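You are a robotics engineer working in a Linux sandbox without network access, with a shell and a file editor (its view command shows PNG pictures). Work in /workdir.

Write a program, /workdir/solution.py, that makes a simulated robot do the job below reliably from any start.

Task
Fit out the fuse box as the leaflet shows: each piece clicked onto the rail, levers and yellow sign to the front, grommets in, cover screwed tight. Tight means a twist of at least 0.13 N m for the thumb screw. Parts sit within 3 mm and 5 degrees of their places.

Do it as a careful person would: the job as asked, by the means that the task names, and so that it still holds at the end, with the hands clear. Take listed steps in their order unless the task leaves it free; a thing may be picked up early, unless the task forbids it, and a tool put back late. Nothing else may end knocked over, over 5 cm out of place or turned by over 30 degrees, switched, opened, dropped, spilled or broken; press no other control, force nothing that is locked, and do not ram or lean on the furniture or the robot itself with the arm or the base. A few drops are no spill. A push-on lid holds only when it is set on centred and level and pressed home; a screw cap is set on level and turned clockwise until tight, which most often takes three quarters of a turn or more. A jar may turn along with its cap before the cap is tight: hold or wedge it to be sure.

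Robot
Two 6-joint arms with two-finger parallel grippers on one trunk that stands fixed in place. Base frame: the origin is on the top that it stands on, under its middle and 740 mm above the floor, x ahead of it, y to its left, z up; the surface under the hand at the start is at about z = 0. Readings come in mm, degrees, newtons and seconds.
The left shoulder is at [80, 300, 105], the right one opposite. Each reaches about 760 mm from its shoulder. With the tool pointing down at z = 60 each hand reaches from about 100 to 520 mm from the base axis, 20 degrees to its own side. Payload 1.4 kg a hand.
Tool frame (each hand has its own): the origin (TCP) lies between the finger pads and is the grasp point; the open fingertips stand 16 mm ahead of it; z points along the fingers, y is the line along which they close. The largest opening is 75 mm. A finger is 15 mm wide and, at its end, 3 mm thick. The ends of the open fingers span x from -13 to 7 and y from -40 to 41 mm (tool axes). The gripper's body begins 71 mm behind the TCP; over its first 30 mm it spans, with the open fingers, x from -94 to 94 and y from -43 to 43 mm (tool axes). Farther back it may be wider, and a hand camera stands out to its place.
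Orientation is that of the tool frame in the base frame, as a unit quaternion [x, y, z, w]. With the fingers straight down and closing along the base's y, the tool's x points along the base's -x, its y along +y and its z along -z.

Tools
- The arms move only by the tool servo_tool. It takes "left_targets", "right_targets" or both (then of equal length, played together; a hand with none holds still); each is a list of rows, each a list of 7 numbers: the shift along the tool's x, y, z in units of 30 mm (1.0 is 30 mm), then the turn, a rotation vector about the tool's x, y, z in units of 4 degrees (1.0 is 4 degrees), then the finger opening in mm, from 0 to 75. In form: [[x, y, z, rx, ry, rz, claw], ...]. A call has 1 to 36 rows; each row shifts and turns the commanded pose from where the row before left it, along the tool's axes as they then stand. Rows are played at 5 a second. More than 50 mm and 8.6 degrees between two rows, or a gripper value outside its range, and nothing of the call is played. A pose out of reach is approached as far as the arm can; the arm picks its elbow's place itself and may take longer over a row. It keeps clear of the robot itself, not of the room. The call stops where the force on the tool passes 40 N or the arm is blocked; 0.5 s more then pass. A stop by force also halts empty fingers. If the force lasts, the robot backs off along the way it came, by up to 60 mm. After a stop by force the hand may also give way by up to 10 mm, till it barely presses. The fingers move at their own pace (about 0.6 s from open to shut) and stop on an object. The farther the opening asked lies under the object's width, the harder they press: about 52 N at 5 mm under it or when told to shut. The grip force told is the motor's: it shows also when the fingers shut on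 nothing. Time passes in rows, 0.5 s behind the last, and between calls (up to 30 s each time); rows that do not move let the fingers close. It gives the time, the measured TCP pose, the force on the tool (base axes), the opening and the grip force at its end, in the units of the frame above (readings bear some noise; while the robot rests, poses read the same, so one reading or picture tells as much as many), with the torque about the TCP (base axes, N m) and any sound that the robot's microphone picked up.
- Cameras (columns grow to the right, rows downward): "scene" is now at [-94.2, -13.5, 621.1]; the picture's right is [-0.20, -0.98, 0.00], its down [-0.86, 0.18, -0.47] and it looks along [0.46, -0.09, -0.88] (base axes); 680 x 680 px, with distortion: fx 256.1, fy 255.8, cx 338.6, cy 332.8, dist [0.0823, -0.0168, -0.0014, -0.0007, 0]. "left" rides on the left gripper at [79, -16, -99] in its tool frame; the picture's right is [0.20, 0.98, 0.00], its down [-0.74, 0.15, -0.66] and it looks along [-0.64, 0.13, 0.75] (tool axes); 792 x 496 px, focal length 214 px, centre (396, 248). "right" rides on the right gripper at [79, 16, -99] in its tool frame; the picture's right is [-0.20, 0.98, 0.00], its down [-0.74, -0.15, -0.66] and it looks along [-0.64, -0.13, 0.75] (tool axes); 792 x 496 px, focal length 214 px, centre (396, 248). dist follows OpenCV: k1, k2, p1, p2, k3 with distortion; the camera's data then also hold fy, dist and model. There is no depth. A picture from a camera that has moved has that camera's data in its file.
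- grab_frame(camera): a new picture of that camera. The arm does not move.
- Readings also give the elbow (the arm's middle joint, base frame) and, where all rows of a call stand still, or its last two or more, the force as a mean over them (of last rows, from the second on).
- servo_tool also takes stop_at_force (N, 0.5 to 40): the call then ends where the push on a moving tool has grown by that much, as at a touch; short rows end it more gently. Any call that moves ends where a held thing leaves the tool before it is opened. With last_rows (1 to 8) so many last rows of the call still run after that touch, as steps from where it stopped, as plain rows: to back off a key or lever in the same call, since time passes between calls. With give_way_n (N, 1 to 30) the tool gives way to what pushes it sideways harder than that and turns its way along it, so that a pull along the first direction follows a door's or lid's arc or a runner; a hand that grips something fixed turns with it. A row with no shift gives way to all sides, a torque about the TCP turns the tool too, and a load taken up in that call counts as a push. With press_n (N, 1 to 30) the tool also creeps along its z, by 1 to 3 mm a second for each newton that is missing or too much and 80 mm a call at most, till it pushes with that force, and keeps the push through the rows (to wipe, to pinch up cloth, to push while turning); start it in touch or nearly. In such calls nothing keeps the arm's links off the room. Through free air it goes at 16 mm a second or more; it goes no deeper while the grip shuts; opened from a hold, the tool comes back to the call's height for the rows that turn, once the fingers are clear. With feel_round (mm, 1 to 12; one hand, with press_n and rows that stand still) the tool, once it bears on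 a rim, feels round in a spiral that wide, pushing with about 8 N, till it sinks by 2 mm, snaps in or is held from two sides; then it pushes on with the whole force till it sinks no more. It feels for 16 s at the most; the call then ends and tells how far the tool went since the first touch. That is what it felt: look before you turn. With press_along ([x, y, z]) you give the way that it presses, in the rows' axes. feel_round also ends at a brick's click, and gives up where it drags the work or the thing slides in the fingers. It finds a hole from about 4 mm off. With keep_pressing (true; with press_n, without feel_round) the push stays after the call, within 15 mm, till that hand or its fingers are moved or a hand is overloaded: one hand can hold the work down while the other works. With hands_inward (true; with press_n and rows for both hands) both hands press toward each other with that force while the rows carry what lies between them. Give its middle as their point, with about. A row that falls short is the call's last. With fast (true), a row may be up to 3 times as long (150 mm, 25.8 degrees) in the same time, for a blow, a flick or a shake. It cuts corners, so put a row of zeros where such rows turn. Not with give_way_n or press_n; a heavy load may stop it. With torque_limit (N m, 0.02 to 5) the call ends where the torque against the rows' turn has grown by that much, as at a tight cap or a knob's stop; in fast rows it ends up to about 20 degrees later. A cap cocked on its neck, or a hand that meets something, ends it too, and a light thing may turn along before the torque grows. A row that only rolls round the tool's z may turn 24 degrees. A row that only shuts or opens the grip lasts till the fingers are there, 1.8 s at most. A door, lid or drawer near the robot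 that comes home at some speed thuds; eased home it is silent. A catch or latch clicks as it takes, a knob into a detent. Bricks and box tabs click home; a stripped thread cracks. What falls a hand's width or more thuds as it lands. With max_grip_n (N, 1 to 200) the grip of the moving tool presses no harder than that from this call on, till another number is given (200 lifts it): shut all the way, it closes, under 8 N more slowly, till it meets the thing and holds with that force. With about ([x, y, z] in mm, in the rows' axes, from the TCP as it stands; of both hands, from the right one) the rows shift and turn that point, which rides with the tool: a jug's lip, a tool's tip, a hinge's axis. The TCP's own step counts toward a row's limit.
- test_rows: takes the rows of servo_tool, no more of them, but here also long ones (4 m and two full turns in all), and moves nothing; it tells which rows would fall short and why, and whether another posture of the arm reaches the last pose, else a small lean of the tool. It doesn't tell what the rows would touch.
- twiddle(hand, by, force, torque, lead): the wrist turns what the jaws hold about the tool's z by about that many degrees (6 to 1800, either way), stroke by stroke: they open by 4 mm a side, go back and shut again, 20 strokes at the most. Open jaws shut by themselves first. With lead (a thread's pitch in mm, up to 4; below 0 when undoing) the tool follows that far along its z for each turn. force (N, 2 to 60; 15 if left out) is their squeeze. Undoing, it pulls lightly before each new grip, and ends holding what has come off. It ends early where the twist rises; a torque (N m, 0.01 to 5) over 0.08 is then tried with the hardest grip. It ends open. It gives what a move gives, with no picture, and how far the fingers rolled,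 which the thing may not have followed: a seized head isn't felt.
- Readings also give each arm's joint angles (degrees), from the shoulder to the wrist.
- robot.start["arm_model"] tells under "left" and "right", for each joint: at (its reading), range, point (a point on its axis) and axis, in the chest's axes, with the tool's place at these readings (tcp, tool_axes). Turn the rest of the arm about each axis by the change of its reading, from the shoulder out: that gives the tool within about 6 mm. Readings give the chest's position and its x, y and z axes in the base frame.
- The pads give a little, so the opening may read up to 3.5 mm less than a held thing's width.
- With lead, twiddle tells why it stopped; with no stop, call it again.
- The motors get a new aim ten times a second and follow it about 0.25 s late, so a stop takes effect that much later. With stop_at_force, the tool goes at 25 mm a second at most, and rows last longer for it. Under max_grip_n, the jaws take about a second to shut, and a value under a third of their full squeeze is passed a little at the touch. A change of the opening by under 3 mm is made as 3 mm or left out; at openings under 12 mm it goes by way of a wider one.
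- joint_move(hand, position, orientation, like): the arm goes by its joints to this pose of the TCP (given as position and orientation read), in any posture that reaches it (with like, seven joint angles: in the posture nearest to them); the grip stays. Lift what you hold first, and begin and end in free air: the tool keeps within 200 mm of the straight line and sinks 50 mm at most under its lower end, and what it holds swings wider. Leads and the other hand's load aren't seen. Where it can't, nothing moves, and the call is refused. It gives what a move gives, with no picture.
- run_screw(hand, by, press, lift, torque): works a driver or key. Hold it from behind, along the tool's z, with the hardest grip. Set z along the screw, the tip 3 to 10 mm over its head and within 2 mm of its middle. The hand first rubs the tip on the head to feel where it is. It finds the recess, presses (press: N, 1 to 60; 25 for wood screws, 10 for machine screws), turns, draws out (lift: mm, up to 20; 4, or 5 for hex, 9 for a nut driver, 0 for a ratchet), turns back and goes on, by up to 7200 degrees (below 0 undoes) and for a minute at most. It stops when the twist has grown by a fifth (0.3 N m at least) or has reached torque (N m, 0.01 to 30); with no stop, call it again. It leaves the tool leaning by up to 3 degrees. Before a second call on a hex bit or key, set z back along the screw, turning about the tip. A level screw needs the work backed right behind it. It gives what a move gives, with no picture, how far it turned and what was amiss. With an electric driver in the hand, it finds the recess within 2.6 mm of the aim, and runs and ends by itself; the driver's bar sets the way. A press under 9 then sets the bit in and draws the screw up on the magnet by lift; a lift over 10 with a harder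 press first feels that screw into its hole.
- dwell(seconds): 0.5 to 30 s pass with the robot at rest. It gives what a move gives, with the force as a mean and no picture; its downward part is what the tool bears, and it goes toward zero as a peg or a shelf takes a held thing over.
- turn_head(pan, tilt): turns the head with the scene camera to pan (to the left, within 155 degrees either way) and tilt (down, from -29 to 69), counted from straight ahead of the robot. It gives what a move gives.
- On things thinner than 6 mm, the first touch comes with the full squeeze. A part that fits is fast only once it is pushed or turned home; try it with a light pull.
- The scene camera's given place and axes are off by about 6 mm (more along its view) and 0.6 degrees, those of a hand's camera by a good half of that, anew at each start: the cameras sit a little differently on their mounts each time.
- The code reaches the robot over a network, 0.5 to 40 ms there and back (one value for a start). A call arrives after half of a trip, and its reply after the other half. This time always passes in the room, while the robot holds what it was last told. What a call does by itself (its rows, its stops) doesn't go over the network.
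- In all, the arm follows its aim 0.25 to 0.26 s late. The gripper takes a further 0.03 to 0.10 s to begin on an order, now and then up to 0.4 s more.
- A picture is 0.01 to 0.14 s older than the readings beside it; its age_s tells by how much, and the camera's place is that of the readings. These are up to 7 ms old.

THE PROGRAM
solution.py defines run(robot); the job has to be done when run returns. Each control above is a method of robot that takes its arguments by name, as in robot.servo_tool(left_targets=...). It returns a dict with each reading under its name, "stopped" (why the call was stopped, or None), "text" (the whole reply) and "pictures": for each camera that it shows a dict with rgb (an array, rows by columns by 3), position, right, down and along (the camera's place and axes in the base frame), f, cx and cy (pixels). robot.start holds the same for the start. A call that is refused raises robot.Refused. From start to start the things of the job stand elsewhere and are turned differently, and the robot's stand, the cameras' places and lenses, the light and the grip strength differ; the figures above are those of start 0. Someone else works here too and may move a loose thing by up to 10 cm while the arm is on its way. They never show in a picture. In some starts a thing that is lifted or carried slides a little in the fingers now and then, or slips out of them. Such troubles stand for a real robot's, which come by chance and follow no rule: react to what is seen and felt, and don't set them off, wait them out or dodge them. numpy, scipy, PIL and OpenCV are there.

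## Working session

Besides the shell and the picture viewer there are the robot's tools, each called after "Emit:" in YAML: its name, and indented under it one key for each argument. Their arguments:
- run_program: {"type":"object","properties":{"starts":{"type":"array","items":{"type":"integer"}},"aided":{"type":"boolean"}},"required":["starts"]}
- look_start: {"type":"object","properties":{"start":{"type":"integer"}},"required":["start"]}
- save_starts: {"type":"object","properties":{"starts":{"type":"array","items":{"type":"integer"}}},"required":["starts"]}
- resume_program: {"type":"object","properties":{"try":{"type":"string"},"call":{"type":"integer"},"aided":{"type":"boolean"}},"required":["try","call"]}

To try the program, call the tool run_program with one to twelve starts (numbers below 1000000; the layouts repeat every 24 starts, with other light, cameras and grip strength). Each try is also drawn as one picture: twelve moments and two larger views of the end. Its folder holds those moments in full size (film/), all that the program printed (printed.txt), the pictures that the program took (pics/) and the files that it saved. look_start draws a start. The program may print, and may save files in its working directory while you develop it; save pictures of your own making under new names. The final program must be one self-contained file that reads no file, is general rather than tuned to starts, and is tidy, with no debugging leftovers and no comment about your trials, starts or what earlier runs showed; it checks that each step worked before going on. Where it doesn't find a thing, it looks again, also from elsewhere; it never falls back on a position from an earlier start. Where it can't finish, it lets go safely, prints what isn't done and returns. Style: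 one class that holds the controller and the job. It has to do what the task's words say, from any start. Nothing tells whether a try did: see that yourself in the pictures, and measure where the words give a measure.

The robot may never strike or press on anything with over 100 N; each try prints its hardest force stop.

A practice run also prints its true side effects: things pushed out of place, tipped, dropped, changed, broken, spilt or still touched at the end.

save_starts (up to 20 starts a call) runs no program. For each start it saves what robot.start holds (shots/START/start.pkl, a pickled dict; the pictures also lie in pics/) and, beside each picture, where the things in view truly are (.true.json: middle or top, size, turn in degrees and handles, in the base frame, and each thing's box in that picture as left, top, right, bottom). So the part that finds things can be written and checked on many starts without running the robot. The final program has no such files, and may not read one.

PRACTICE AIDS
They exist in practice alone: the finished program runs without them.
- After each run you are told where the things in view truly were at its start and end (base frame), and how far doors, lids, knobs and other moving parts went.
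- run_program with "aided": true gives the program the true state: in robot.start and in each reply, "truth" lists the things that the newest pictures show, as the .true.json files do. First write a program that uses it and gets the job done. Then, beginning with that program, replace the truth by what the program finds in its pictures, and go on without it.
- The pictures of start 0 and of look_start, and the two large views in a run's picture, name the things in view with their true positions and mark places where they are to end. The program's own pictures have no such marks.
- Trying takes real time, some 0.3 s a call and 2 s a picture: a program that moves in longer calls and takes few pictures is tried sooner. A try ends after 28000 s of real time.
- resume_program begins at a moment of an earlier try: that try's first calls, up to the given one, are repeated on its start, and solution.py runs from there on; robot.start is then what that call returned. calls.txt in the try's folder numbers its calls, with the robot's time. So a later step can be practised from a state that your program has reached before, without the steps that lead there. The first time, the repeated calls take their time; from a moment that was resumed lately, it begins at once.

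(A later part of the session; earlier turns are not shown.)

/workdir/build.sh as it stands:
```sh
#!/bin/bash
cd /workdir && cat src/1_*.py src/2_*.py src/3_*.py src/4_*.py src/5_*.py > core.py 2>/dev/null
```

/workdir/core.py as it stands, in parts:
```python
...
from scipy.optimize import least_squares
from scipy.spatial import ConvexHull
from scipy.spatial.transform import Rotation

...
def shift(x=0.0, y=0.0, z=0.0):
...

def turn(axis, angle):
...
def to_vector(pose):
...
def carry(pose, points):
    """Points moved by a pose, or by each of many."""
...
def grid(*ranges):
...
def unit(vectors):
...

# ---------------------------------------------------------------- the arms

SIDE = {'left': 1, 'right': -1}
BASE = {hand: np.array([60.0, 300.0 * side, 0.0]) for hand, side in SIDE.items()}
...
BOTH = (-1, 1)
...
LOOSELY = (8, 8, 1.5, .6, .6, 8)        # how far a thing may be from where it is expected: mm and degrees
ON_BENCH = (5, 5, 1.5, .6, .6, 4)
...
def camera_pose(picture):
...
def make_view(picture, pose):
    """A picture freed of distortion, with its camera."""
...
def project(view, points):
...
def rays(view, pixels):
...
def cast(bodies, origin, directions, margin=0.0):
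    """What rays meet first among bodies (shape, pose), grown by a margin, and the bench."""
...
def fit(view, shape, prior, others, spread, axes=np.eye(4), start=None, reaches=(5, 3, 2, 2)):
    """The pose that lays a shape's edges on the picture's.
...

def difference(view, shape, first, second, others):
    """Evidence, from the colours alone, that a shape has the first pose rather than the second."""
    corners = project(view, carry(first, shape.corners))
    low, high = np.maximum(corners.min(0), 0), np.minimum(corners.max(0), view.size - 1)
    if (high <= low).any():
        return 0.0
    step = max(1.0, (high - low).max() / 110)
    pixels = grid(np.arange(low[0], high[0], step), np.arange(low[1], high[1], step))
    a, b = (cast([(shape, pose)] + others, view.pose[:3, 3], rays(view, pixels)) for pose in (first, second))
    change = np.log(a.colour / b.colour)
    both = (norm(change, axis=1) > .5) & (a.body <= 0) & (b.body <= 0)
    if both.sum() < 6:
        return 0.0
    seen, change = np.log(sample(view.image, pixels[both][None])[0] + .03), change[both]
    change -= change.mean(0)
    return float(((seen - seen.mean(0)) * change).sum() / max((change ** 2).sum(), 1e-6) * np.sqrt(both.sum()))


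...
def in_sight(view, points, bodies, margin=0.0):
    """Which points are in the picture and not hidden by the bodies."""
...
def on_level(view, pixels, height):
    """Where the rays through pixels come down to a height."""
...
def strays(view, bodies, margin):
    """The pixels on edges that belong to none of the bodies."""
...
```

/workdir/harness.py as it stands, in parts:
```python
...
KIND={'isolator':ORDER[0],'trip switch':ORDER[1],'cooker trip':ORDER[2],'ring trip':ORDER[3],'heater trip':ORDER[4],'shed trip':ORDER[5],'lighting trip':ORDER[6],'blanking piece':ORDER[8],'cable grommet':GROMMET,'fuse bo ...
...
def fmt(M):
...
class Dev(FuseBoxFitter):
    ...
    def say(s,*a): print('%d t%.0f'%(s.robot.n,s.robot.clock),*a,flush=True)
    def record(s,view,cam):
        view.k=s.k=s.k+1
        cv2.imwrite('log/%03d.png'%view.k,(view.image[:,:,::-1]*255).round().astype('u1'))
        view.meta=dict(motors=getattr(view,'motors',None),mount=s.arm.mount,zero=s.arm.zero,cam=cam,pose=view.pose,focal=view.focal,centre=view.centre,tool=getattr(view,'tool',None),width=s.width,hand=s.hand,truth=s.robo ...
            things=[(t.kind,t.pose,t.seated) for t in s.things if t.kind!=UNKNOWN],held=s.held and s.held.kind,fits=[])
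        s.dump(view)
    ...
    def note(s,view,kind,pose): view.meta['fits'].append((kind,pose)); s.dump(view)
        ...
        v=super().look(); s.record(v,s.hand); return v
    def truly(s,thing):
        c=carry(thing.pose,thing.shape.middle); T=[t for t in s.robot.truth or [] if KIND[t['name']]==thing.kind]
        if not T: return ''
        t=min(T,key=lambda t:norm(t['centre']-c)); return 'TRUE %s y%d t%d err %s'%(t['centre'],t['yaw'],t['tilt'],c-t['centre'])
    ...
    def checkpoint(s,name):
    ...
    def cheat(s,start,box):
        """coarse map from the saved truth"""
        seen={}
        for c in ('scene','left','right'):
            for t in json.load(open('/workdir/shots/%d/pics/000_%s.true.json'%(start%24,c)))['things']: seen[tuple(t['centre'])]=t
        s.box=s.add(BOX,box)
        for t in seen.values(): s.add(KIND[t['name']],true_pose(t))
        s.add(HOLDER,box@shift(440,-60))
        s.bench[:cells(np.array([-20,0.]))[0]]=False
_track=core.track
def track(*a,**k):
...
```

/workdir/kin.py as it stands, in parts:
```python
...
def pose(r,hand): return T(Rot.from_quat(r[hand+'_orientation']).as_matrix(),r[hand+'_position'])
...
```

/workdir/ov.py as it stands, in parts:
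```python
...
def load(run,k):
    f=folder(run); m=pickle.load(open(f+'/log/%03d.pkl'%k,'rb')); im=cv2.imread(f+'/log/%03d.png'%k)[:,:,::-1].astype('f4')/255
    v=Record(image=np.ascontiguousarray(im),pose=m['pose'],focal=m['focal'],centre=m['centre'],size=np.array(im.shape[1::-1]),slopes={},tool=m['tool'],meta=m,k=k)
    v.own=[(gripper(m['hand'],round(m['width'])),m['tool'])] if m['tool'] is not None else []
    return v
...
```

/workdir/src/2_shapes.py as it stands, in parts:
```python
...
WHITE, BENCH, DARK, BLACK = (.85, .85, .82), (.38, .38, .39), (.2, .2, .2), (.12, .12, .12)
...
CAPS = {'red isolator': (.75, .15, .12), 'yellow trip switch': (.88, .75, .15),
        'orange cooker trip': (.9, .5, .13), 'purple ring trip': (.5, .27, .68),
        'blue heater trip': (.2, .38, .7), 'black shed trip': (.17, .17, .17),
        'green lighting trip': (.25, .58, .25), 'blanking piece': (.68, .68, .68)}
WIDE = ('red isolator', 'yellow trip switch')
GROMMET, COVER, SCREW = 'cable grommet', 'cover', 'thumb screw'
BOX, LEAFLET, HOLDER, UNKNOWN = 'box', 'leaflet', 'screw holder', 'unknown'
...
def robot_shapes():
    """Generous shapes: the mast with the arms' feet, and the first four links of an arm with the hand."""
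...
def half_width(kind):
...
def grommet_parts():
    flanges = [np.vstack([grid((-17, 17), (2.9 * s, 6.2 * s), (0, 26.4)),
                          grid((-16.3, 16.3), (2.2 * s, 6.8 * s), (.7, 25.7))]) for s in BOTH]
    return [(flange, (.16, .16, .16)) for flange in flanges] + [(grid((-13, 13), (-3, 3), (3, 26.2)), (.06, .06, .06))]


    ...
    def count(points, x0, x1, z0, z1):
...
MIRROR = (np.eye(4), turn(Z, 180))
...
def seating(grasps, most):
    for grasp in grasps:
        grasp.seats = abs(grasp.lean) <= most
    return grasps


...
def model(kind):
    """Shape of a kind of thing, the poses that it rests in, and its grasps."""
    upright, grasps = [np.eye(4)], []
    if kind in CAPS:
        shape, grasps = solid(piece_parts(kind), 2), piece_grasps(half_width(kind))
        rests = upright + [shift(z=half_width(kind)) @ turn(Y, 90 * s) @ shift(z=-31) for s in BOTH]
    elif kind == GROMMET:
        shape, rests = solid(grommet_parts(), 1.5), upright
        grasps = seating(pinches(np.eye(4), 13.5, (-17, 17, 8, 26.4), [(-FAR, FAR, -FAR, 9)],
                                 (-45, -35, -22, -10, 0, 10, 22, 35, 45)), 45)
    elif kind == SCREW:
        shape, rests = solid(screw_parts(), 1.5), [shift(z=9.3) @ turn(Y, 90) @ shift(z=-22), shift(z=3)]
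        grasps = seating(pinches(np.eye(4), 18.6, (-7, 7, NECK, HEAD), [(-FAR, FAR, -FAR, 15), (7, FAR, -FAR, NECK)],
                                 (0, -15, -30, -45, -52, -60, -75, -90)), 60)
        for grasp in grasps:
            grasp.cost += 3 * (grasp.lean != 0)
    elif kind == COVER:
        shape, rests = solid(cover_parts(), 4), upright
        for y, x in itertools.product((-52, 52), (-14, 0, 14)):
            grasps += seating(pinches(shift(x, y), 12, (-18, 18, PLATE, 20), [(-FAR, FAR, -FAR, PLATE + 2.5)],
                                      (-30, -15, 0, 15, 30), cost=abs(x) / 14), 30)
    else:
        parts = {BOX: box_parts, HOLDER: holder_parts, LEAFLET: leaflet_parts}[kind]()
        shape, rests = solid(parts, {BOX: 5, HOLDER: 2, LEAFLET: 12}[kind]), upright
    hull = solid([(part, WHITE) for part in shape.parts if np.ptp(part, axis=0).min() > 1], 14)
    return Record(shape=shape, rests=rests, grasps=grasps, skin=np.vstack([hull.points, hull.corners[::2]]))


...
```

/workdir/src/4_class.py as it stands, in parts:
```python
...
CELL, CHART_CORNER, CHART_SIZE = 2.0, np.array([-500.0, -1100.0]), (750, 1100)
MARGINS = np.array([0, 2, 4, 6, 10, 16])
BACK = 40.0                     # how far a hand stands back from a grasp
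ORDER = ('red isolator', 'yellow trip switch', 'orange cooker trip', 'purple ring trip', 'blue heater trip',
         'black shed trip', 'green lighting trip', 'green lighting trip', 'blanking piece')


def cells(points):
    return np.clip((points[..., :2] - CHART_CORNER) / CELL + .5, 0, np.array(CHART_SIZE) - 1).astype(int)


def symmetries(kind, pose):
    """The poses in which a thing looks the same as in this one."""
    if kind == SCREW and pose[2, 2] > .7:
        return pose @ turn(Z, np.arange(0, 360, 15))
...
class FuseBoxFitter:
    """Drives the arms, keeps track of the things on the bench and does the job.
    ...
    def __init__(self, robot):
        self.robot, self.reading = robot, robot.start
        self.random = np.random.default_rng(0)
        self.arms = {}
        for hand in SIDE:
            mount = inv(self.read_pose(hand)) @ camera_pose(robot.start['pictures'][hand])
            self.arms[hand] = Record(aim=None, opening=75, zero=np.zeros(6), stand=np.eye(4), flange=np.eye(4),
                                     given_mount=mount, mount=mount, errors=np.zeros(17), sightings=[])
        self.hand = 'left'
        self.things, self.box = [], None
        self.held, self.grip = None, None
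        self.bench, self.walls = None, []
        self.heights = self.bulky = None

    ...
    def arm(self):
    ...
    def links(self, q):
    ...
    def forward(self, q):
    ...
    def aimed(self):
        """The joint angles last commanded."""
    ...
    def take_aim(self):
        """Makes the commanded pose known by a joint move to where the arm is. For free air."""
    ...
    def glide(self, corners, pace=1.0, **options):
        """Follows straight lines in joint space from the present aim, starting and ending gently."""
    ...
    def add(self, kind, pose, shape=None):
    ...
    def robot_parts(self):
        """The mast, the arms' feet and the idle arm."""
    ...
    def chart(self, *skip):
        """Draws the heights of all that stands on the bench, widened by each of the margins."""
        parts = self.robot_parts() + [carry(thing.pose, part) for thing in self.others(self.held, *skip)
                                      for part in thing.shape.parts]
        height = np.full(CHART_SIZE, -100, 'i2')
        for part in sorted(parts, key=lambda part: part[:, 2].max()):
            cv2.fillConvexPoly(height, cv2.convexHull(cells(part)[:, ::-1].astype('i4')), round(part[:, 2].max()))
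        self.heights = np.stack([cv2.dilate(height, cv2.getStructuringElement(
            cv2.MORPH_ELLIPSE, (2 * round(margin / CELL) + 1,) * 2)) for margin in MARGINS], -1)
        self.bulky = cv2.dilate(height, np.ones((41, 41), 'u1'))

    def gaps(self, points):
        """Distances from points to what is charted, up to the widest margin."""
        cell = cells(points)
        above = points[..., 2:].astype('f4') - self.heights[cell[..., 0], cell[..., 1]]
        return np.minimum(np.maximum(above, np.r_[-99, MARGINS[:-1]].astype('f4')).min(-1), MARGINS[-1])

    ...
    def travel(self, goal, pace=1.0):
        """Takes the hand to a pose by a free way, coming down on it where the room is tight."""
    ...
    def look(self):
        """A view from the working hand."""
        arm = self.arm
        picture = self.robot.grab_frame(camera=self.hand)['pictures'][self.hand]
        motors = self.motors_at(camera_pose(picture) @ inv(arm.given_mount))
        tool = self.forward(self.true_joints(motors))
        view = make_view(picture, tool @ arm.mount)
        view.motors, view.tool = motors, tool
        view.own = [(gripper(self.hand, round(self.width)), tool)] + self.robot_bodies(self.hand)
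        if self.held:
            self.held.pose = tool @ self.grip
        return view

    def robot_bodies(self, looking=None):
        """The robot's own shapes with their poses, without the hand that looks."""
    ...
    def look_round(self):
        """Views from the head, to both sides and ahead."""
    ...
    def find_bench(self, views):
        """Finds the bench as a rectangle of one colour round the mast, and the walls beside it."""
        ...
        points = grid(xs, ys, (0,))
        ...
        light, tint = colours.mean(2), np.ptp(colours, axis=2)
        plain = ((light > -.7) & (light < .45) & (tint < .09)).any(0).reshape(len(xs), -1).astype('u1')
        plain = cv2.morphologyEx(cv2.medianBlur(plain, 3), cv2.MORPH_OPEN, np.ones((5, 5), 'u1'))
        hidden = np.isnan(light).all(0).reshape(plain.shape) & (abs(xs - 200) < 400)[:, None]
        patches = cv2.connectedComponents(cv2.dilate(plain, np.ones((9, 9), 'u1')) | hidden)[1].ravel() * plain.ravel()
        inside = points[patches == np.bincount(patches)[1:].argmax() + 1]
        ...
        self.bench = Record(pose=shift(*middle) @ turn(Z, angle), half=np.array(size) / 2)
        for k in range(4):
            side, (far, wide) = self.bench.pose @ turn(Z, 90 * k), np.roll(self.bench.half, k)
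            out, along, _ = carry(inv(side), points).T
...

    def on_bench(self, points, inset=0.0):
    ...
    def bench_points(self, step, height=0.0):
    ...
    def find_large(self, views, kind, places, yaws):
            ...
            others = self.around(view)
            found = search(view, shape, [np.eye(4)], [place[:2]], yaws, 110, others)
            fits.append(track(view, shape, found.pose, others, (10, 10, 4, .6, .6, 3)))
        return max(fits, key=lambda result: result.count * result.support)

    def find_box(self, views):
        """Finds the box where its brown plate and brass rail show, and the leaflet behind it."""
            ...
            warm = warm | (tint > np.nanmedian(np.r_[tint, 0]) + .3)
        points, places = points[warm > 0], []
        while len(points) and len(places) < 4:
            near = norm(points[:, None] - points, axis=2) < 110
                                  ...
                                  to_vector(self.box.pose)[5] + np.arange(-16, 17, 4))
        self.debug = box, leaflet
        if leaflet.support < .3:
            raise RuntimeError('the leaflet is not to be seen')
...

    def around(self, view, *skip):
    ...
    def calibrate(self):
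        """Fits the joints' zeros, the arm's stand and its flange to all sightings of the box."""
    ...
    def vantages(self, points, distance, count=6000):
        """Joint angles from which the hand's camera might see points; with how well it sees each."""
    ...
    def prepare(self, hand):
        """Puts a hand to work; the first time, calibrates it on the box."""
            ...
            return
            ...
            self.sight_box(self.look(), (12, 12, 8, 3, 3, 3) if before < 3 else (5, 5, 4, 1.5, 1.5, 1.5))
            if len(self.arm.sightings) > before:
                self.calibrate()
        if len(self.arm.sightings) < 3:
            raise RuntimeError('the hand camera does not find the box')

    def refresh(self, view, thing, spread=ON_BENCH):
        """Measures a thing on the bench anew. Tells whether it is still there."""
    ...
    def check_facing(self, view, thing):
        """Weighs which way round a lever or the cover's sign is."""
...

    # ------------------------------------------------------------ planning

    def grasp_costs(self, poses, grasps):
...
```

View /workdir/v/a.png

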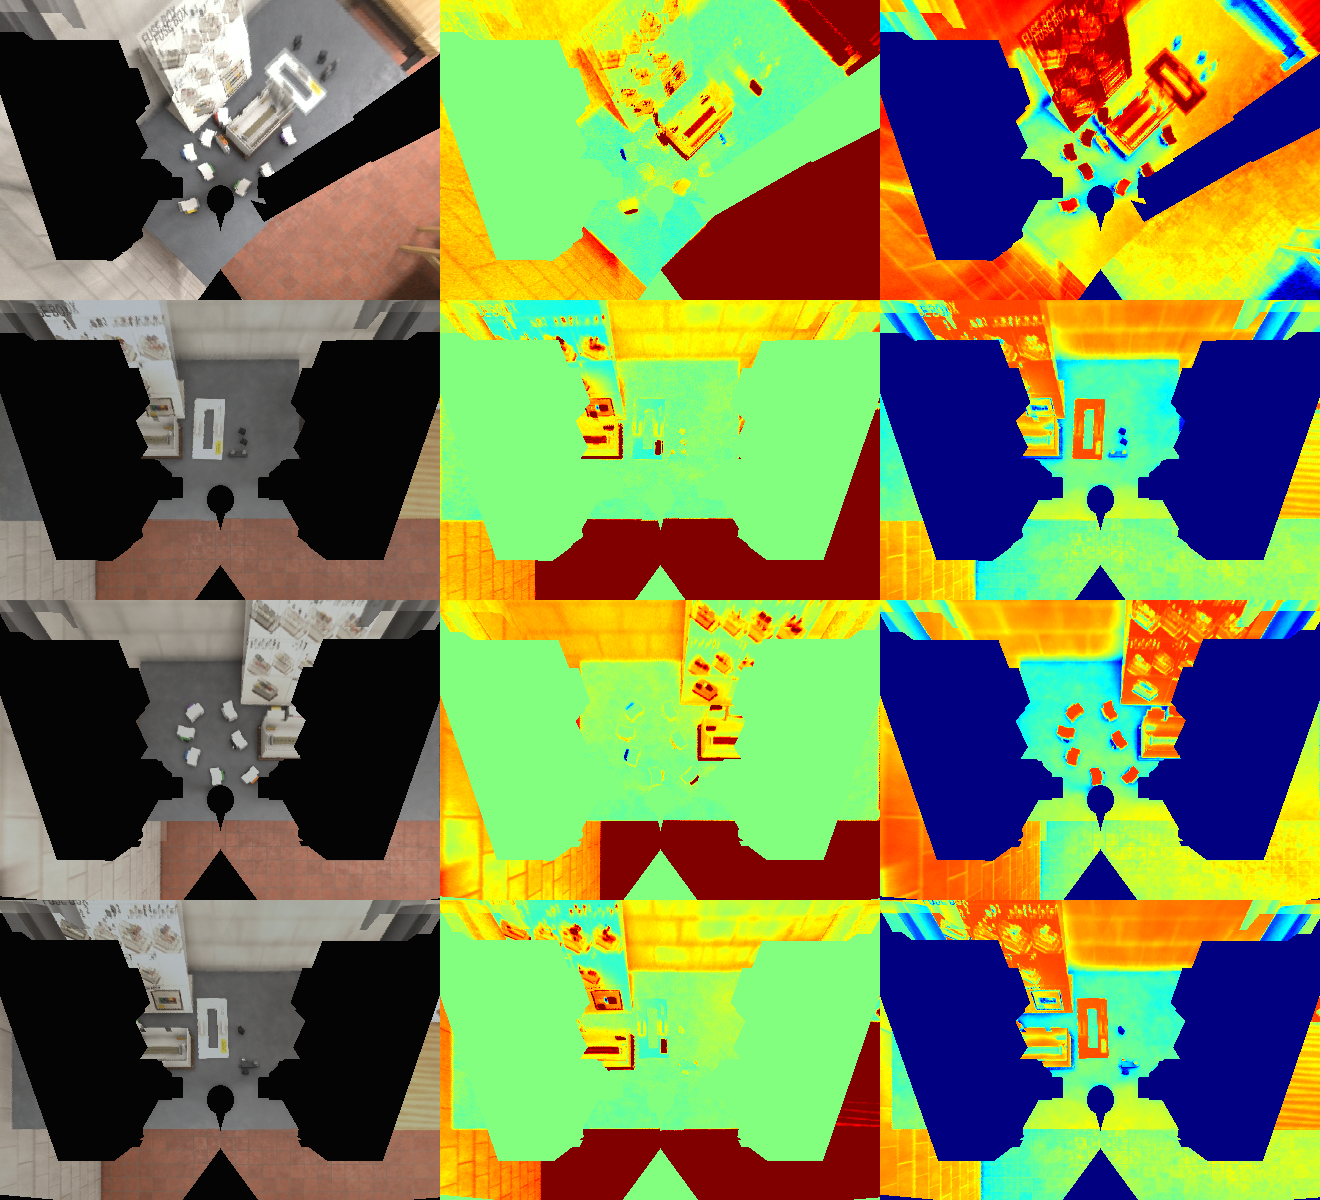

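```bash
cd /workdir; cat > t_dbg.py <<'E'
import sys,pickle,time
from harness import *
class R:
    Refused=Exception
    def __init__(s,n): s.start=pickle.load(open('shots/%d/start.pkl'%n,'rb'))
_s=core.search
def search(view,shape,rests,places,*a):
    f=_s(view,shape,rests,places,*a); print('   search',places,'->',to_vector(f.pose),'%.2f %d'%(f.support,f.count)); return f
core.search=search
for n in (0,3):
    s=FuseBoxFitter(R(n)); p=s.reading['pictures']['scene']
    views=[make_view(p,camera_pose(p))]
    for v in views: v.own=s.robot_bodies()
    s.find_bench(views); print(to_vector(s.bench.pose),s.bench.half)
    try: s.find_box(views)
    except RuntimeError as e: print(e)
E
python t_dbg.py
```

```text
[ 376. -156.    0.    0.    0.   45.] [404.5 738.2]
   search [array([ 734.9, -814.2])] -> [ 781.  -768.     0.1   -0.    -0.    74.6] 0.11 35
   search [array([ 884.3, -668.2])] -> [ 973.1 -585.8   -0.2    0.1   -0.    73.7] 0.16 51
   search [array([271.4, -55.8])] -> [ 339.7 -150.9    0.7   -0.4    0.1  134.5] 0.29 193
   search [array([1007.5, -551.9])] -> [ 988.9 -547.5    0.6   -0.1    0.1   43.3] 0.22 71
the box is not to be seen
[328.6 371.5   0.    0.    0.    2.6] [443.  735.2]
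   search [array([267.3, 219.1])] -> [277.2 264.1   0.5   0.   -0.2  90.9] 0.30 184
   search [array([203.4, 800.2])] -> [193.7 720.8  -0.2   0.1   0.2 115.8] 0.07 61
   search [array([114.6,  73.3])] -> [172.9  89.5  -0.5   0.4  -0.1 163.5] 0.15 93
   search [array([-117.1,  529.5])] -> [-197.9  434.6   -0.     0.1    0.1   91.1] 0.11 84
the box is not to be seen
```

```bash
cd /workdir; python - <<'E'
s=open('src/4_class.py').read()
s=s.replace('''            found = search(view, shape, [np.eye(4)], [place[:2]], yaws, 110, others)
''','''            x, y, *_, yaw = to_vector(search(view, shape, [np.eye(4)], [place[:2]], yaws, 120, others).pose)
            found = search(view, shape, [np.eye(4)], (x, y) + grid(BOTH, BOTH) * 60, yaw + np.array([-3, 0, 3]), 70, others)
''')
s=s.replace("points, places = points[warm > 0], []","points, places = points[(warm > 0) & self.on_bench(points, 60)], []")
s=s.replace("len(places) < 4","len(places) < 3")
open('src/4_class.py','w').write(s)
E
./build.sh; python t_scene.py "[0,2,5,8,12,17,1,3,4,6,7,9,10,11,13,14,15,16,18,19,20,21,22,23]"
```

```text
0 bench [ 376. -156.   45.] [404.5 738.2] 2 box [ 371.4 -183.   -45.1] 0.61 leaf [563.4  58.4 -49.2] 0.38 [([552.0, 57.0], -45.0)] 6.1s
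the leaflet is not to be seen
2 bench [360.6 353.4   0.4] [456.8 741.8] 2 box [287.2 360.4 -89.9] 0.74 leaf [ 358.1  387.4 -105.4] 0.28 [([490.0, 384.0], -88.0)] 5.7s
5 bench [ 304. -352.   90.] [748. 396.] 2 box [ 285.6 -347.8  -90.2] 0.75 leaf [ 572.5 -312.6  -92.7] 0.58 [([568.0, -314.0], -92.0)] 5.8s
the leaflet is not to be seen
8 bench [344.9 357.7   0.8] [445.8 739.2] 2 box [284.7 357.  -89.8] 0.79 leaf [570.7 349.5 -89.4] 0.25 [([565.0, 381.0], -89.0)] 5.8s
12 bench [428. 316.  90.] [720. 568.] 1 box [241.6 301.3 -89.9] 0.75 leaf [534.  353.9 -89.4] 0.61 [([529.0, 350.0], -90.0)] 5.3s
17 bench [291.6 356.4   5.7] [459.7 713.6] 1 box [240.6 303.5 -89.4] 0.74 leaf [545.7 389.7 -91. ] 0.30 [([530.0, 331.0], -92.0)] 5.9s
1 bench [444. 348.  90.] [744. 552.] 0 box [282.3 360.1 -89.4] 0.72 leaf [578.7 415.9 -88.7] 0.68 [([579.0, 400.0], -90.0)] 5.5s
3 bench [328.6 371.5   2.6] [443.  735.2] 1 box [274.1 361.3 -88.8] 0.74 leaf [570.3 418.4 -88.8] 0.62 [([579.0, 400.0], -90.0)] 6.0s
4 bench [448.1 357.6   0.4] [544.4 737.7] 1 box [289.  360.1 -89.9] 0.75 leaf [586.4 413.4 -89.4] 0.66 [([579.0, 400.0], -90.0)] 5.8s
6 bench [446.1 350.5   0.6] [544.9 738.8] 0 box [283.3 354.9 -89.8] 0.71 leaf [569.7 425.8 -87.1] 0.57 [([579.0, 415.0], -90.0)] 5.8s
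the leaflet is not to be seen
7 bench [441.7 357.5   1. ] [538.9 743.5] 0 box [286.5 351.4 -89.1] 0.76 leaf [589.7 381.6 -86.9] 0.15 [([585.0, 392.0], -89.0)] 5.3s
the leaflet is not to be seen
9 bench [456. 348.   0.] [540. 744.] 1 box [295.4 350.1 -89.9] 0.75 leaf [616.3 399.9 -97.5] 0.19 [([579.0, 400.0], -90.0)] 5.0s
10 bench [295.9 282.7   0.9] [439.5 728.2] 2 box [233.7 297.4 -89.8] 0.73 leaf [518.3 352.3 -88.3] 0.59 [([529.0, 350.0], -90.0)] 5.0s
11 bench [452. 352.  90.] [740. 544.] 0 box [287.5 350.2 -90.1] 0.73 leaf [584.5 401.6 -89.8] 0.56 [([579.0, 400.0], -90.0)] 4.7s
13 bench [448. 348.  90.] [744. 548.] 0 box [281.  350.6 -90. ] 0.78 leaf [576.2 403.6 -88.5] 0.61 [([579.0, 400.0], -90.0)] 5.4s
14 bench [448. 344.  90.] [748. 548.] 0 box [284.  347.1 -89.8] 0.74 leaf [582.8 401.6 -88.5] 0.62 [([579.0, 400.0], -90.0)] 6.0s
the leaflet is not to be seen
15 bench [444. 300.  90.] [792. 552.] 0 box [282.  355.3 -89.3] 0.77 leaf [590.9 436.6 -89.1] 0.28 [([584.0, 374.0], -91.0)] 5.6s
16 bench [448. 348.  90.] [744. 548.] 0 box [278.9 355.5 -89.8] 0.77 leaf [586.  395.1 -89.1] 0.57 [([585.0, 384.0], -91.0)] 5.2s
18 bench [300. 360.  90.] [724. 392.] 1 box [285.4 351.2 -90.6] 0.77 leaf [570.6 413.8 -88.7] 0.58 [([577.0, 413.0], -89.0)] 5.5s
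19 bench [304. 344.  90.] [740. 396.] 1 box [289.7 346.3 -90.3] 0.71 leaf [584.4 400.7 -88.5] 0.47 [([579.0, 400.0], -90.0)] 5.4s
20 bench [444. 308.  90.] [776. 552.] 0 box [274.5 344.1 -90.7] 0.76 leaf [565.9 388.1 -88. ] 0.59 [([584.0, 394.0], -89.0)] 4.9s
21 bench [308. 348.  90.] [744. 400.] 1 box [288.4 347.3 -89.9] 0.71 leaf [585.8 406.6 -87.2] 0.68 [([580.0, 407.0], -88.0)] 5.6s
22 bench [440. 352.  90.] [740. 532.] 1 box [288.7 354.3 -90.3] 0.69 leaf [573.2 402.5 -88.7] 0.61 [([568.0, 396.0], -89.0)] 5.3s
the leaflet is not to be seen
23 bench [312. 348.  90.] [744. 412.] 2 box [280.2 359.4 -90.2] 0.73 leaf [ 350.5  386.3 -106.4] 0.24 [([579.0, 400.0], -90.0)] 5.7s
```

```bash
cd /workdir; python - <<'E'
s=open('src/4_class.py').read()
a=s.index("        plain = ((light > -.7)"); b=s.index("        for k in range(4):\n            side,")
s=s[:a]+'''        plain = ((light > -.7) & (light < .45) & (tint < .09)).any(0)
        votes = np.where(plain, 1, np.where(np.isnan(light).all(0), -.02, -.5))
        self.bench = max((rectangle(points, votes, angle) for angle in range(90)), key=lambda found: found.votes)
'''+s[b:]
s=s.replace("        self.debug = box, leaflet\n","")
s=s.replace('''        parts = self.robot_parts() + [carry(thing.pose, part) for thing in self.others(self.held, *skip)
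                                      for part in thing.shape.parts]
        height = np.full(CHART_SIZE, -100, 'i2')
        for part in sorted(parts, key=lambda part: part[:, 2].max()):
            cv2.fillConvexPoly(height, cv2.convexHull(cells(part)[:, ::-1].astype('i4')), round(part[:, 2].max()))
''','''        parts = self.robot_parts() + self.walls + [carry(thing.pose, part) for thing in self.others(self.held, *skip)
                                                   for part in thing.shape.parts]
        height = np.full(CHART_SIZE, -100, 'i2')
        for part in sorted(parts, key=lambda part: part[:, 2].max()):
            corners = ((part[:, :2] - CHART_CORNER) / CELL).round().astype('i4')
            cv2.fillConvexPoly(height, cv2.convexHull(corners[:, ::-1].copy()), round(part[:, 2].max()))
        if self.surveying:
            height = np.maximum(height, TALLEST)
''')
s=s.replace("        self.bench, self.walls = None, []\n","        self.bench, self.walls, self.surveying = None, [], True\n")
s=s.replace("BACK = 40.0 ","TALLEST = 82                    # of the loose things\nSIGHT = 430.0                   # how far a hand's camera tells things apart\nBACK = 40.0 ")
s=s.replace('''        cell = cells(points)
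        return poses[self.bench[cell[..., 0], cell[..., 1]].all(1) & (self.gaps(points).min(1) >= 10)][:count]''','''        return poses[self.on_bench(points, 60).all(1) & (self.gaps(points).min(1) >= 10)][:count]''')
s=s.replace('''    # ------------------------------------------------------------ planning
''','''    # ------------------------------------------------------------ finding the things

    def loose(self, *kinds):
        return [thing for thing in self.others(self.held) if thing.kind in (kinds or PARTS) and not thing.seated]

    def missing(self):
        """The kinds of which not all are accounted for."""
        known = [thing.kind for thing in self.things]
        return {kind for kind in PARTS if known.count(kind) < PARTS.count(kind)}

    def stray_points(self, view, margin):
        """Where on the bench a view shows edges that belong to nothing known."""
        points = on_level(view, strays(view, self.around(view), margin), 10)
        return points[self.on_bench(points, 25)]

    def identify(self, view, place):
        """Tries the shapes of the job on what lies near a place. Returns the kind and the pose that fit best."""
        others, trials = self.around(view), []
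        known = [thing.kind for thing in self.things]
        for family, reach, step, limit in ((COVER, 150, 6, 1), (WIDE[0], 40, 15, 99), (ORDER[3], 40, 15, 99),
                                           (HOLDER, 50, 12, 1), (GROMMET, 40, 20, 99), (SCREW, 40, 20, 99)):
            if known.count(family) >= limit:
                continue
            shape = model(family).shape
            for rest, turns in model(family).lies:
                kind, found = family, search(view, shape, [rest], [place[:2]], np.arange(0, turns, step), reach, others)
                if family in CAPS and found.support > .35:
                    kind = cap_kind(view, family, found.pose, others)
                    found = max((fit(view, model(kind).shape, found.pose @ way, others, ON_BENCH) for way in MIRROR),
                                key=lambda result: result.count * result.support)
                alike = likeness(view, model(kind).shape, found.pose, others) if found.support > .35 else 0
                trials.append(Record(kind=kind, pose=found.pose, support=found.support, count=found.count, alike=alike))
        self.trials = trials
        good = [trial for trial in trials if trial.support > .5 and trial.count > 14
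                and (trial.kind == SCREW or trial.alike > .55) and self.on_bench(trial.pose[:3, 3])]
        return max(good, key=lambda trial: trial.count * trial.support ** 2, default=None)

    def scan(self, view):
        """Checks the known things in a view and adds new ones. Returns the points that it can make nothing of."""
        eye = view.pose[:3, 3]
        for thing in self.loose(*PARTS, HOLDER):
            skin = carry(thing.pose, model(thing.kind).skin)
            if (plain_to_see(eye, skin).all() and in_sight(view, skin, self.around(view, thing)).mean() > .85
                    and not self.refresh(view, thing)):
                self.things = self.others(thing)
        puzzles = np.zeros((0, 3))
        for _ in range(16):
            points = self.stray_points(view, 6)
            points = points[plain_to_see(eye, points) & ~within(points, puzzles, 3)]
            near = densest(points, 35)
            if near.sum() < 10:
                break
            found = self.identify(view, points[near].mean(0))
            if found:
                self.check_facing(view, self.add(found.kind, found.pose))
            else:
                puzzles = np.vstack([puzzles, points[near]])
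        return puzzles

    def survey(self, points, weights, wanted=None):
        """Looks at points of the bench until they have been seen well, or a wanted kind of thing has turned up."""
        self.things = [thing for thing in self.things if thing.kind != UNKNOWN
                       or not within(thing.shape.middle[None], points, 40)[0]]
        self.surveying, eyes, puzzles = True, [], []
        for _ in range(16):
            for thing in self.things:
                weights[cast([(thing.shape, shift(*-points[0] * (0, 0, 1)) @ thing.pose)], np.array([0, 0, 9e3]),
                             unit(points - (0, 0, 9e3)), 12).body == 0] = 0
            points, weights = points[weights > .2], weights[weights > .2]
            if weights.sum() < 3 or (wanted and wanted not in self.missing()):
                break
            goal = self.best_vantage(points, weights, eyes)
            if goal is None:
                break
            self.travel(self.forward(goal))
            view = self.look()
            eyes.append(view.pose[:3, 3])
            puzzles.append(self.scan(view))
            seen = plain_to_see(eyes[-1], points) & in_sight(view, points, self.around(view), 8)
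            weights = np.where(within(points, puzzles[-1], 30), np.maximum(weights, 2) * .8, weights * np.where(seen, 0, .9))
        self.surveying = False
        return puzzles

    def best_vantage(self, points, weights, eyes):
        """Joint angles for the view that shows most of the weighted points, from a new side."""
        focus = densest(points, 200, weights)
        sample = self.random.choice(len(points), 60, p=focus * weights / (focus @ weights))
        q, merit = self.vantages(points[sample], 240)
        best, gain = None, 0
        for k in np.argsort(-merit.sum(1))[:60]:
            eye = (self.forward(q[k]) @ self.arm.mount)[:3, 3]
            bodies = [(thing.shape, thing.pose) for thing in self.things if thing.kind in (BOX, LEAFLET)]
            bodies += list(zip(robot_shapes()[1:3], self.links(q[k])))
            free = cast(bodies, eye, unit(points[sample] - eye), 8).body < 0
            value = merit[k] @ (free & plain_to_see(eye, points[sample]))
            value *= min([1] + [norm(eye - other) / 120 for other in eyes])
            if value > gain:
                best, gain = q[k], value
        if gain < 3:
            weights[focus] = 0
            return self.best_vantage(points, weights, eyes) if weights.any() else None
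        return best

    def take_stock(self):
        """Finds the bench, the box and the loose things, and calibrates the arm that is to fit them."""
        views = self.look_round()
        for self.hand in SIDE:
            self.take_aim()
            self.glide([np.r_[self.aimed()[0], -25, 88, 85, 0, 0]])
        views += self.look_round()
        self.find_bench(views)
        self.find_box(views)
        points = self.bench_points(30, 10)
        weights = np.ones(len(points))
        for view in views:
            weights[in_sight(view, points, self.around(view), 15)] = 0
        for view in views:
            weights[within(points, self.stray_points(view, 15), 25)] = 2
        self.prepare(min(SIDE, key=lambda hand: norm(BASE[hand] - self.box.pose[:3, 3])))
        return self.survey(points, weights * (norm(points - BASE[self.hand], axis=1) < 800))

    # ------------------------------------------------------------ planning
''')
s=s.replace("""'blanking piece')


def cells""","""'blanking piece')
PARTS = (GROMMET, GROMMET, *ORDER, COVER, SCREW, SCREW)


def plain_to_see(eye, points):
    distance = norm(points - eye, axis=1)
    return (distance < SIGHT) & (eye[2] - points[:, 2] > .4 * distance)


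def cells""")
s=s.replace('''            if len(self.arm.sightings) > before:
                self.calibrate()
''','''            if len(self.arm.sightings) > before:
                self.calibrate()
            for leaflet in self.loose(LEAFLET) if before > 3 else ():
                self.refresh(self.look(), leaflet, LOOSELY)
''') if False else s
open('src/4_class.py','w').write(s)

s=open('src/1_geometry.py').read()
s=s.replace("from scipy.spatial import ConvexHull\n","from scipy.spatial import ConvexHull, cKDTree\n")
s=s.replace('''

# ---------------------------------------------------------------- the arms''','''

def within(points, others, radius):
    """Which points lie near one of the others."""
    return cKDTree(others).query(points)[0] < radius if len(others) else np.zeros(len(points), bool)


def densest(points, radius, weights=None):
    """Marks the points in the fullest ball of this radius."""
    if not len(points):
        return np.zeros(0, bool)
    near = norm(points[::len(points) // 200 + 1, None] - points, axis=2) < radius
    return near[np.argmax(near.sum(1) if weights is None else near @ weights)]


def rectangle(points, votes, angle):
    """The rectangle round the origin, turned by an angle, that holds most votes."""
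    steps = np.arange(-1500, 1501, 10)
    total = np.histogram2d(*carry(turn(Z, -angle), points)[:, :2].T, [steps] * 2, weights=votes)[0]
    total, zero = np.pad(total.cumsum(0).cumsum(1), (1, 0)), len(steps) // 2
    ends = [[zero - 10, zero + 10], [zero - 10, zero + 10]]
    for axis in (X, Y) * 3:
        low, high = ends[1 - axis]
        strip = total.take(high, 1 - axis) - total.take(low, 1 - axis)
        ends[axis] = [zero - strip[zero::-1].argmin(), zero + strip[zero:].argmax()]
    return Record(pose=turn(Z, angle) @ shift(*steps[ends].mean(1)), half=np.ptp(steps[ends], axis=1) / 2,
                  votes=np.ptp(strip[ends[Y]]))


# ---------------------------------------------------------------- the arms''')
open('src/1_geometry.py','w').write(s)

s=open('src/3_vision.py').read()
a=s.index("def difference("); b=s.index("def search(")
s=s[:a]+'''def patch(view, shape, pose, border=0):
    """Pixels that cover a shape in the picture."""
    corners = project(view, carry(pose, shape.corners))
    low, high = np.clip([corners.min(0) - border, corners.max(0) + border], 0, view.size - 1)
    step = max(1.0, (high - low).max() / 110)
    return grid(np.arange(low[0], high[0] + .1, step), np.arange(low[1], high[1] + .1, step))


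def log_colours(view, pixels):
    return np.log(sample(view.image, pixels[None])[0] + .03)


def difference(view, shape, first, second, others):
    """Evidence, from the colours alone, that a shape has the first pose rather than the second."""
    pixels = patch(view, shape, first)
    a, b = (cast([(shape, pose)] + others, view.pose[:3, 3], rays(view, pixels)) for pose in (first, second))
    change = np.log(a.colour / b.colour)
    both = (norm(change, axis=1) > .5) & (a.body <= 0) & (b.body <= 0)
    if both.sum() < 6:
        return 0.0
    seen, change = log_colours(view, pixels[both]), change[both]
    change -= change.mean(0)
    return float(((seen - seen.mean(0)) * change).sum() / max((change ** 2).sum(), 1e-6) * np.sqrt(both.sum()))


def likeness(view, shape, pose, others):
    """The correlation of a shape's colours, and the bench's round it, with the picture."""
    pixels = patch(view, shape, pose, 5)
    hit = cast([(shape, pose)] + others, view.pose[:3, 3], rays(view, pixels))
    close = cast([(shape, pose)], view.pose[:3, 3], rays(view, pixels), 6).body == 0
    use = close & (hit.body <= 0)
    if (hit.body == 0).sum() < 20:
        return 0.0
    seen, drawn = (colours - colours.mean(0) for colours in (log_colours(view, pixels[use]), np.log(hit.colour[use])))
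    return float((seen * drawn).sum() / max(norm(seen) * norm(drawn), 1e-6))


def cap_kind(view, kind, pose, others):
    """The piece, as wide as this kind, whose cap has the colour that the picture shows."""
    shape = model(kind).shape
    pixels = patch(view, shape, pose)
    hit = cast([(shape, pose)] + others, view.pose[:3, 3], rays(view, pixels))
    top = (hit.body == 0) & (hit.normal[:, 2] > .7)
    cap, body = (top & np.isin(hit.part, parts) for parts in ((0,), (1, 2)))
    if min(cap.sum(), body.sum()) < 5:
        return kind
    colour = np.median(log_colours(view, pixels[cap]), 0) - np.median(log_colours(view, pixels[body]), 0)
    misses = {other: colour - np.log((np.array(CAPS[other]) + .03) / (np.array(WHITE) + .03))
              for other in CAPS if half_width(other) == half_width(kind)}
    return min(misses, key=lambda other: norm(misses[other] - .5 * misses[other].mean()))


'''+s[b:]
open('src/3_vision.py','w').write(s)

s=open('src/2_shapes.py').read()
s=s.replace('''    upright, grasps = [np.eye(4)], []
''','''    upright, grasps, lies = [np.eye(4)], [], [(np.eye(4), 180)]
''')
s=s.replace('''for s in BOTH]
    elif kind == GROMMET:''','''for s in BOTH]
        lies = lies + [(rests[1], 360)]
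    elif kind == GROMMET:''')
s=s.replace('''        for grasp in grasps:
            grasp.cost += 3 * (grasp.lean != 0)
''','''        lies = [(rests[0], 360), (rests[1], 1)]
        for grasp in grasps:
            grasp.cost += 3 * (grasp.lean != 0)
''')
s=s.replace("return Record(shape=shape, rests=rests, grasps=grasps,","return Record(shape=shape, rests=rests, lies=lies, grasps=grasps,")
open('src/2_shapes.py','w').write(s)

s=open('harness.py').read()
s=s.replace("    def truly(s,thing):","""    def look_round(s):
        V=super().look_round()
        for v in V: s.record(v,'scene')
        return V
    def identify(s,view,place):
        f=super().identify(view,place)
        s.say('#%d id'%view.k,place[:2],'->',f and f.kind,'|',' '.join('%s %.2f/%d/%.2f'%(t.kind[:4],t.support,t.count,t.alike) for t in s.trials if t.support>.35))
        if f: s.note(view,f.kind,f.pose)
        return f
    def audit(s,n):
        seen={}
        for c in ('scene','left','right'):
            for t in json.load(open('/workdir/shots/%d/pics/000_%s.true.json'%(n%24,c)))['things']: seen[tuple(t['centre'])]=t
        for t in s.things:
            T=[x for x in seen.values() if KIND[x['name']]==t.kind]
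            if T:
                c=carry(t.pose,t.shape.middle); x=min(T,key=lambda x:norm(x['centre']-c)); print('  map %-20s err %s  %s | true y%d t%d facing %.1f'%(t.kind,c-x['centre'],fmt(t.pose),x['yaw'],x['tilt'],t.facing))
            else: print('  map',t.kind,fmt(t.pose))
        print('  missing',s.missing(),'bench',to_vector(s.bench.pose)[[0,1,5]],s.bench.half,len(s.walls))
    def truly(s,thing):""")
s=s.replace("call=s.robot.n,","call=s.robot.n,reading={k:v for k,v in s.reading.items() if k not in('pictures','text','truth')},arms={h:(a.stand,a.zero) for h,a in s.arms.items()},")
s=s.replace("        s.bench[:cells(np.array([-20,0.]))[0]]=False\n","        s.bench=Record(pose=shift(300,350),half=np.array([400,750.])); s.surveying=False\n")
open('harness.py','w').write(s)
s=open('ov.py').read()
s=s.replace("slopes={},tool","valid=cv2.erode(im.any(2).astype('u1'),np.ones((11,11),'u1'))>0,slopes={},tool")
s=s.replace("    return v\ndef bodies","""    if 'reading' in m:
        f=object.__new__(FuseBoxFitter); f.reading=m['reading']; f.arms={h:Record(stand=a,zero=z) for h,(a,z) in m['arms'].items()}
        v.own=v.own+f.robot_bodies(m['cam'])
    return v
def bodies""")
open('ov.py','w').write(s)
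E
./build.sh; cat > solution.py <<'E'
import sys
sys.path.insert(0,'/workdir')
from harness import *
def run(robot):
    s=Dev(robot); n=int(os.getcwd().split('start')[-1])
    try: p=s.take_stock(); print([len(x) for x in p])
    finally: s.audit(n); s.checkpoint('stock'); print('real',time.time()-s.t0,time.process_time())
E
python -c "
from core import *
import time
P=grid(np.arange(-500,1000,8),np.arange(-1100,1100,8),(0,));v=np.where((abs(P[:,0]-300)<400)&(abs(P[:,1]-300)<700),1,-.5);t=time.time();print(rectangle(P,v,0),time.time()-t)"
```

```text
namespace(pose=array([[  1.,   0.,   0., 300.],
       [  0.,   1.,   0., 300.],
       [  0.,   0.,   1.,   0.],
       [  0.,   0.,   0.,   1.]]), half=array([400., 700.]), votes=np.float64(17237.5)) 0.0054476261138916016
```

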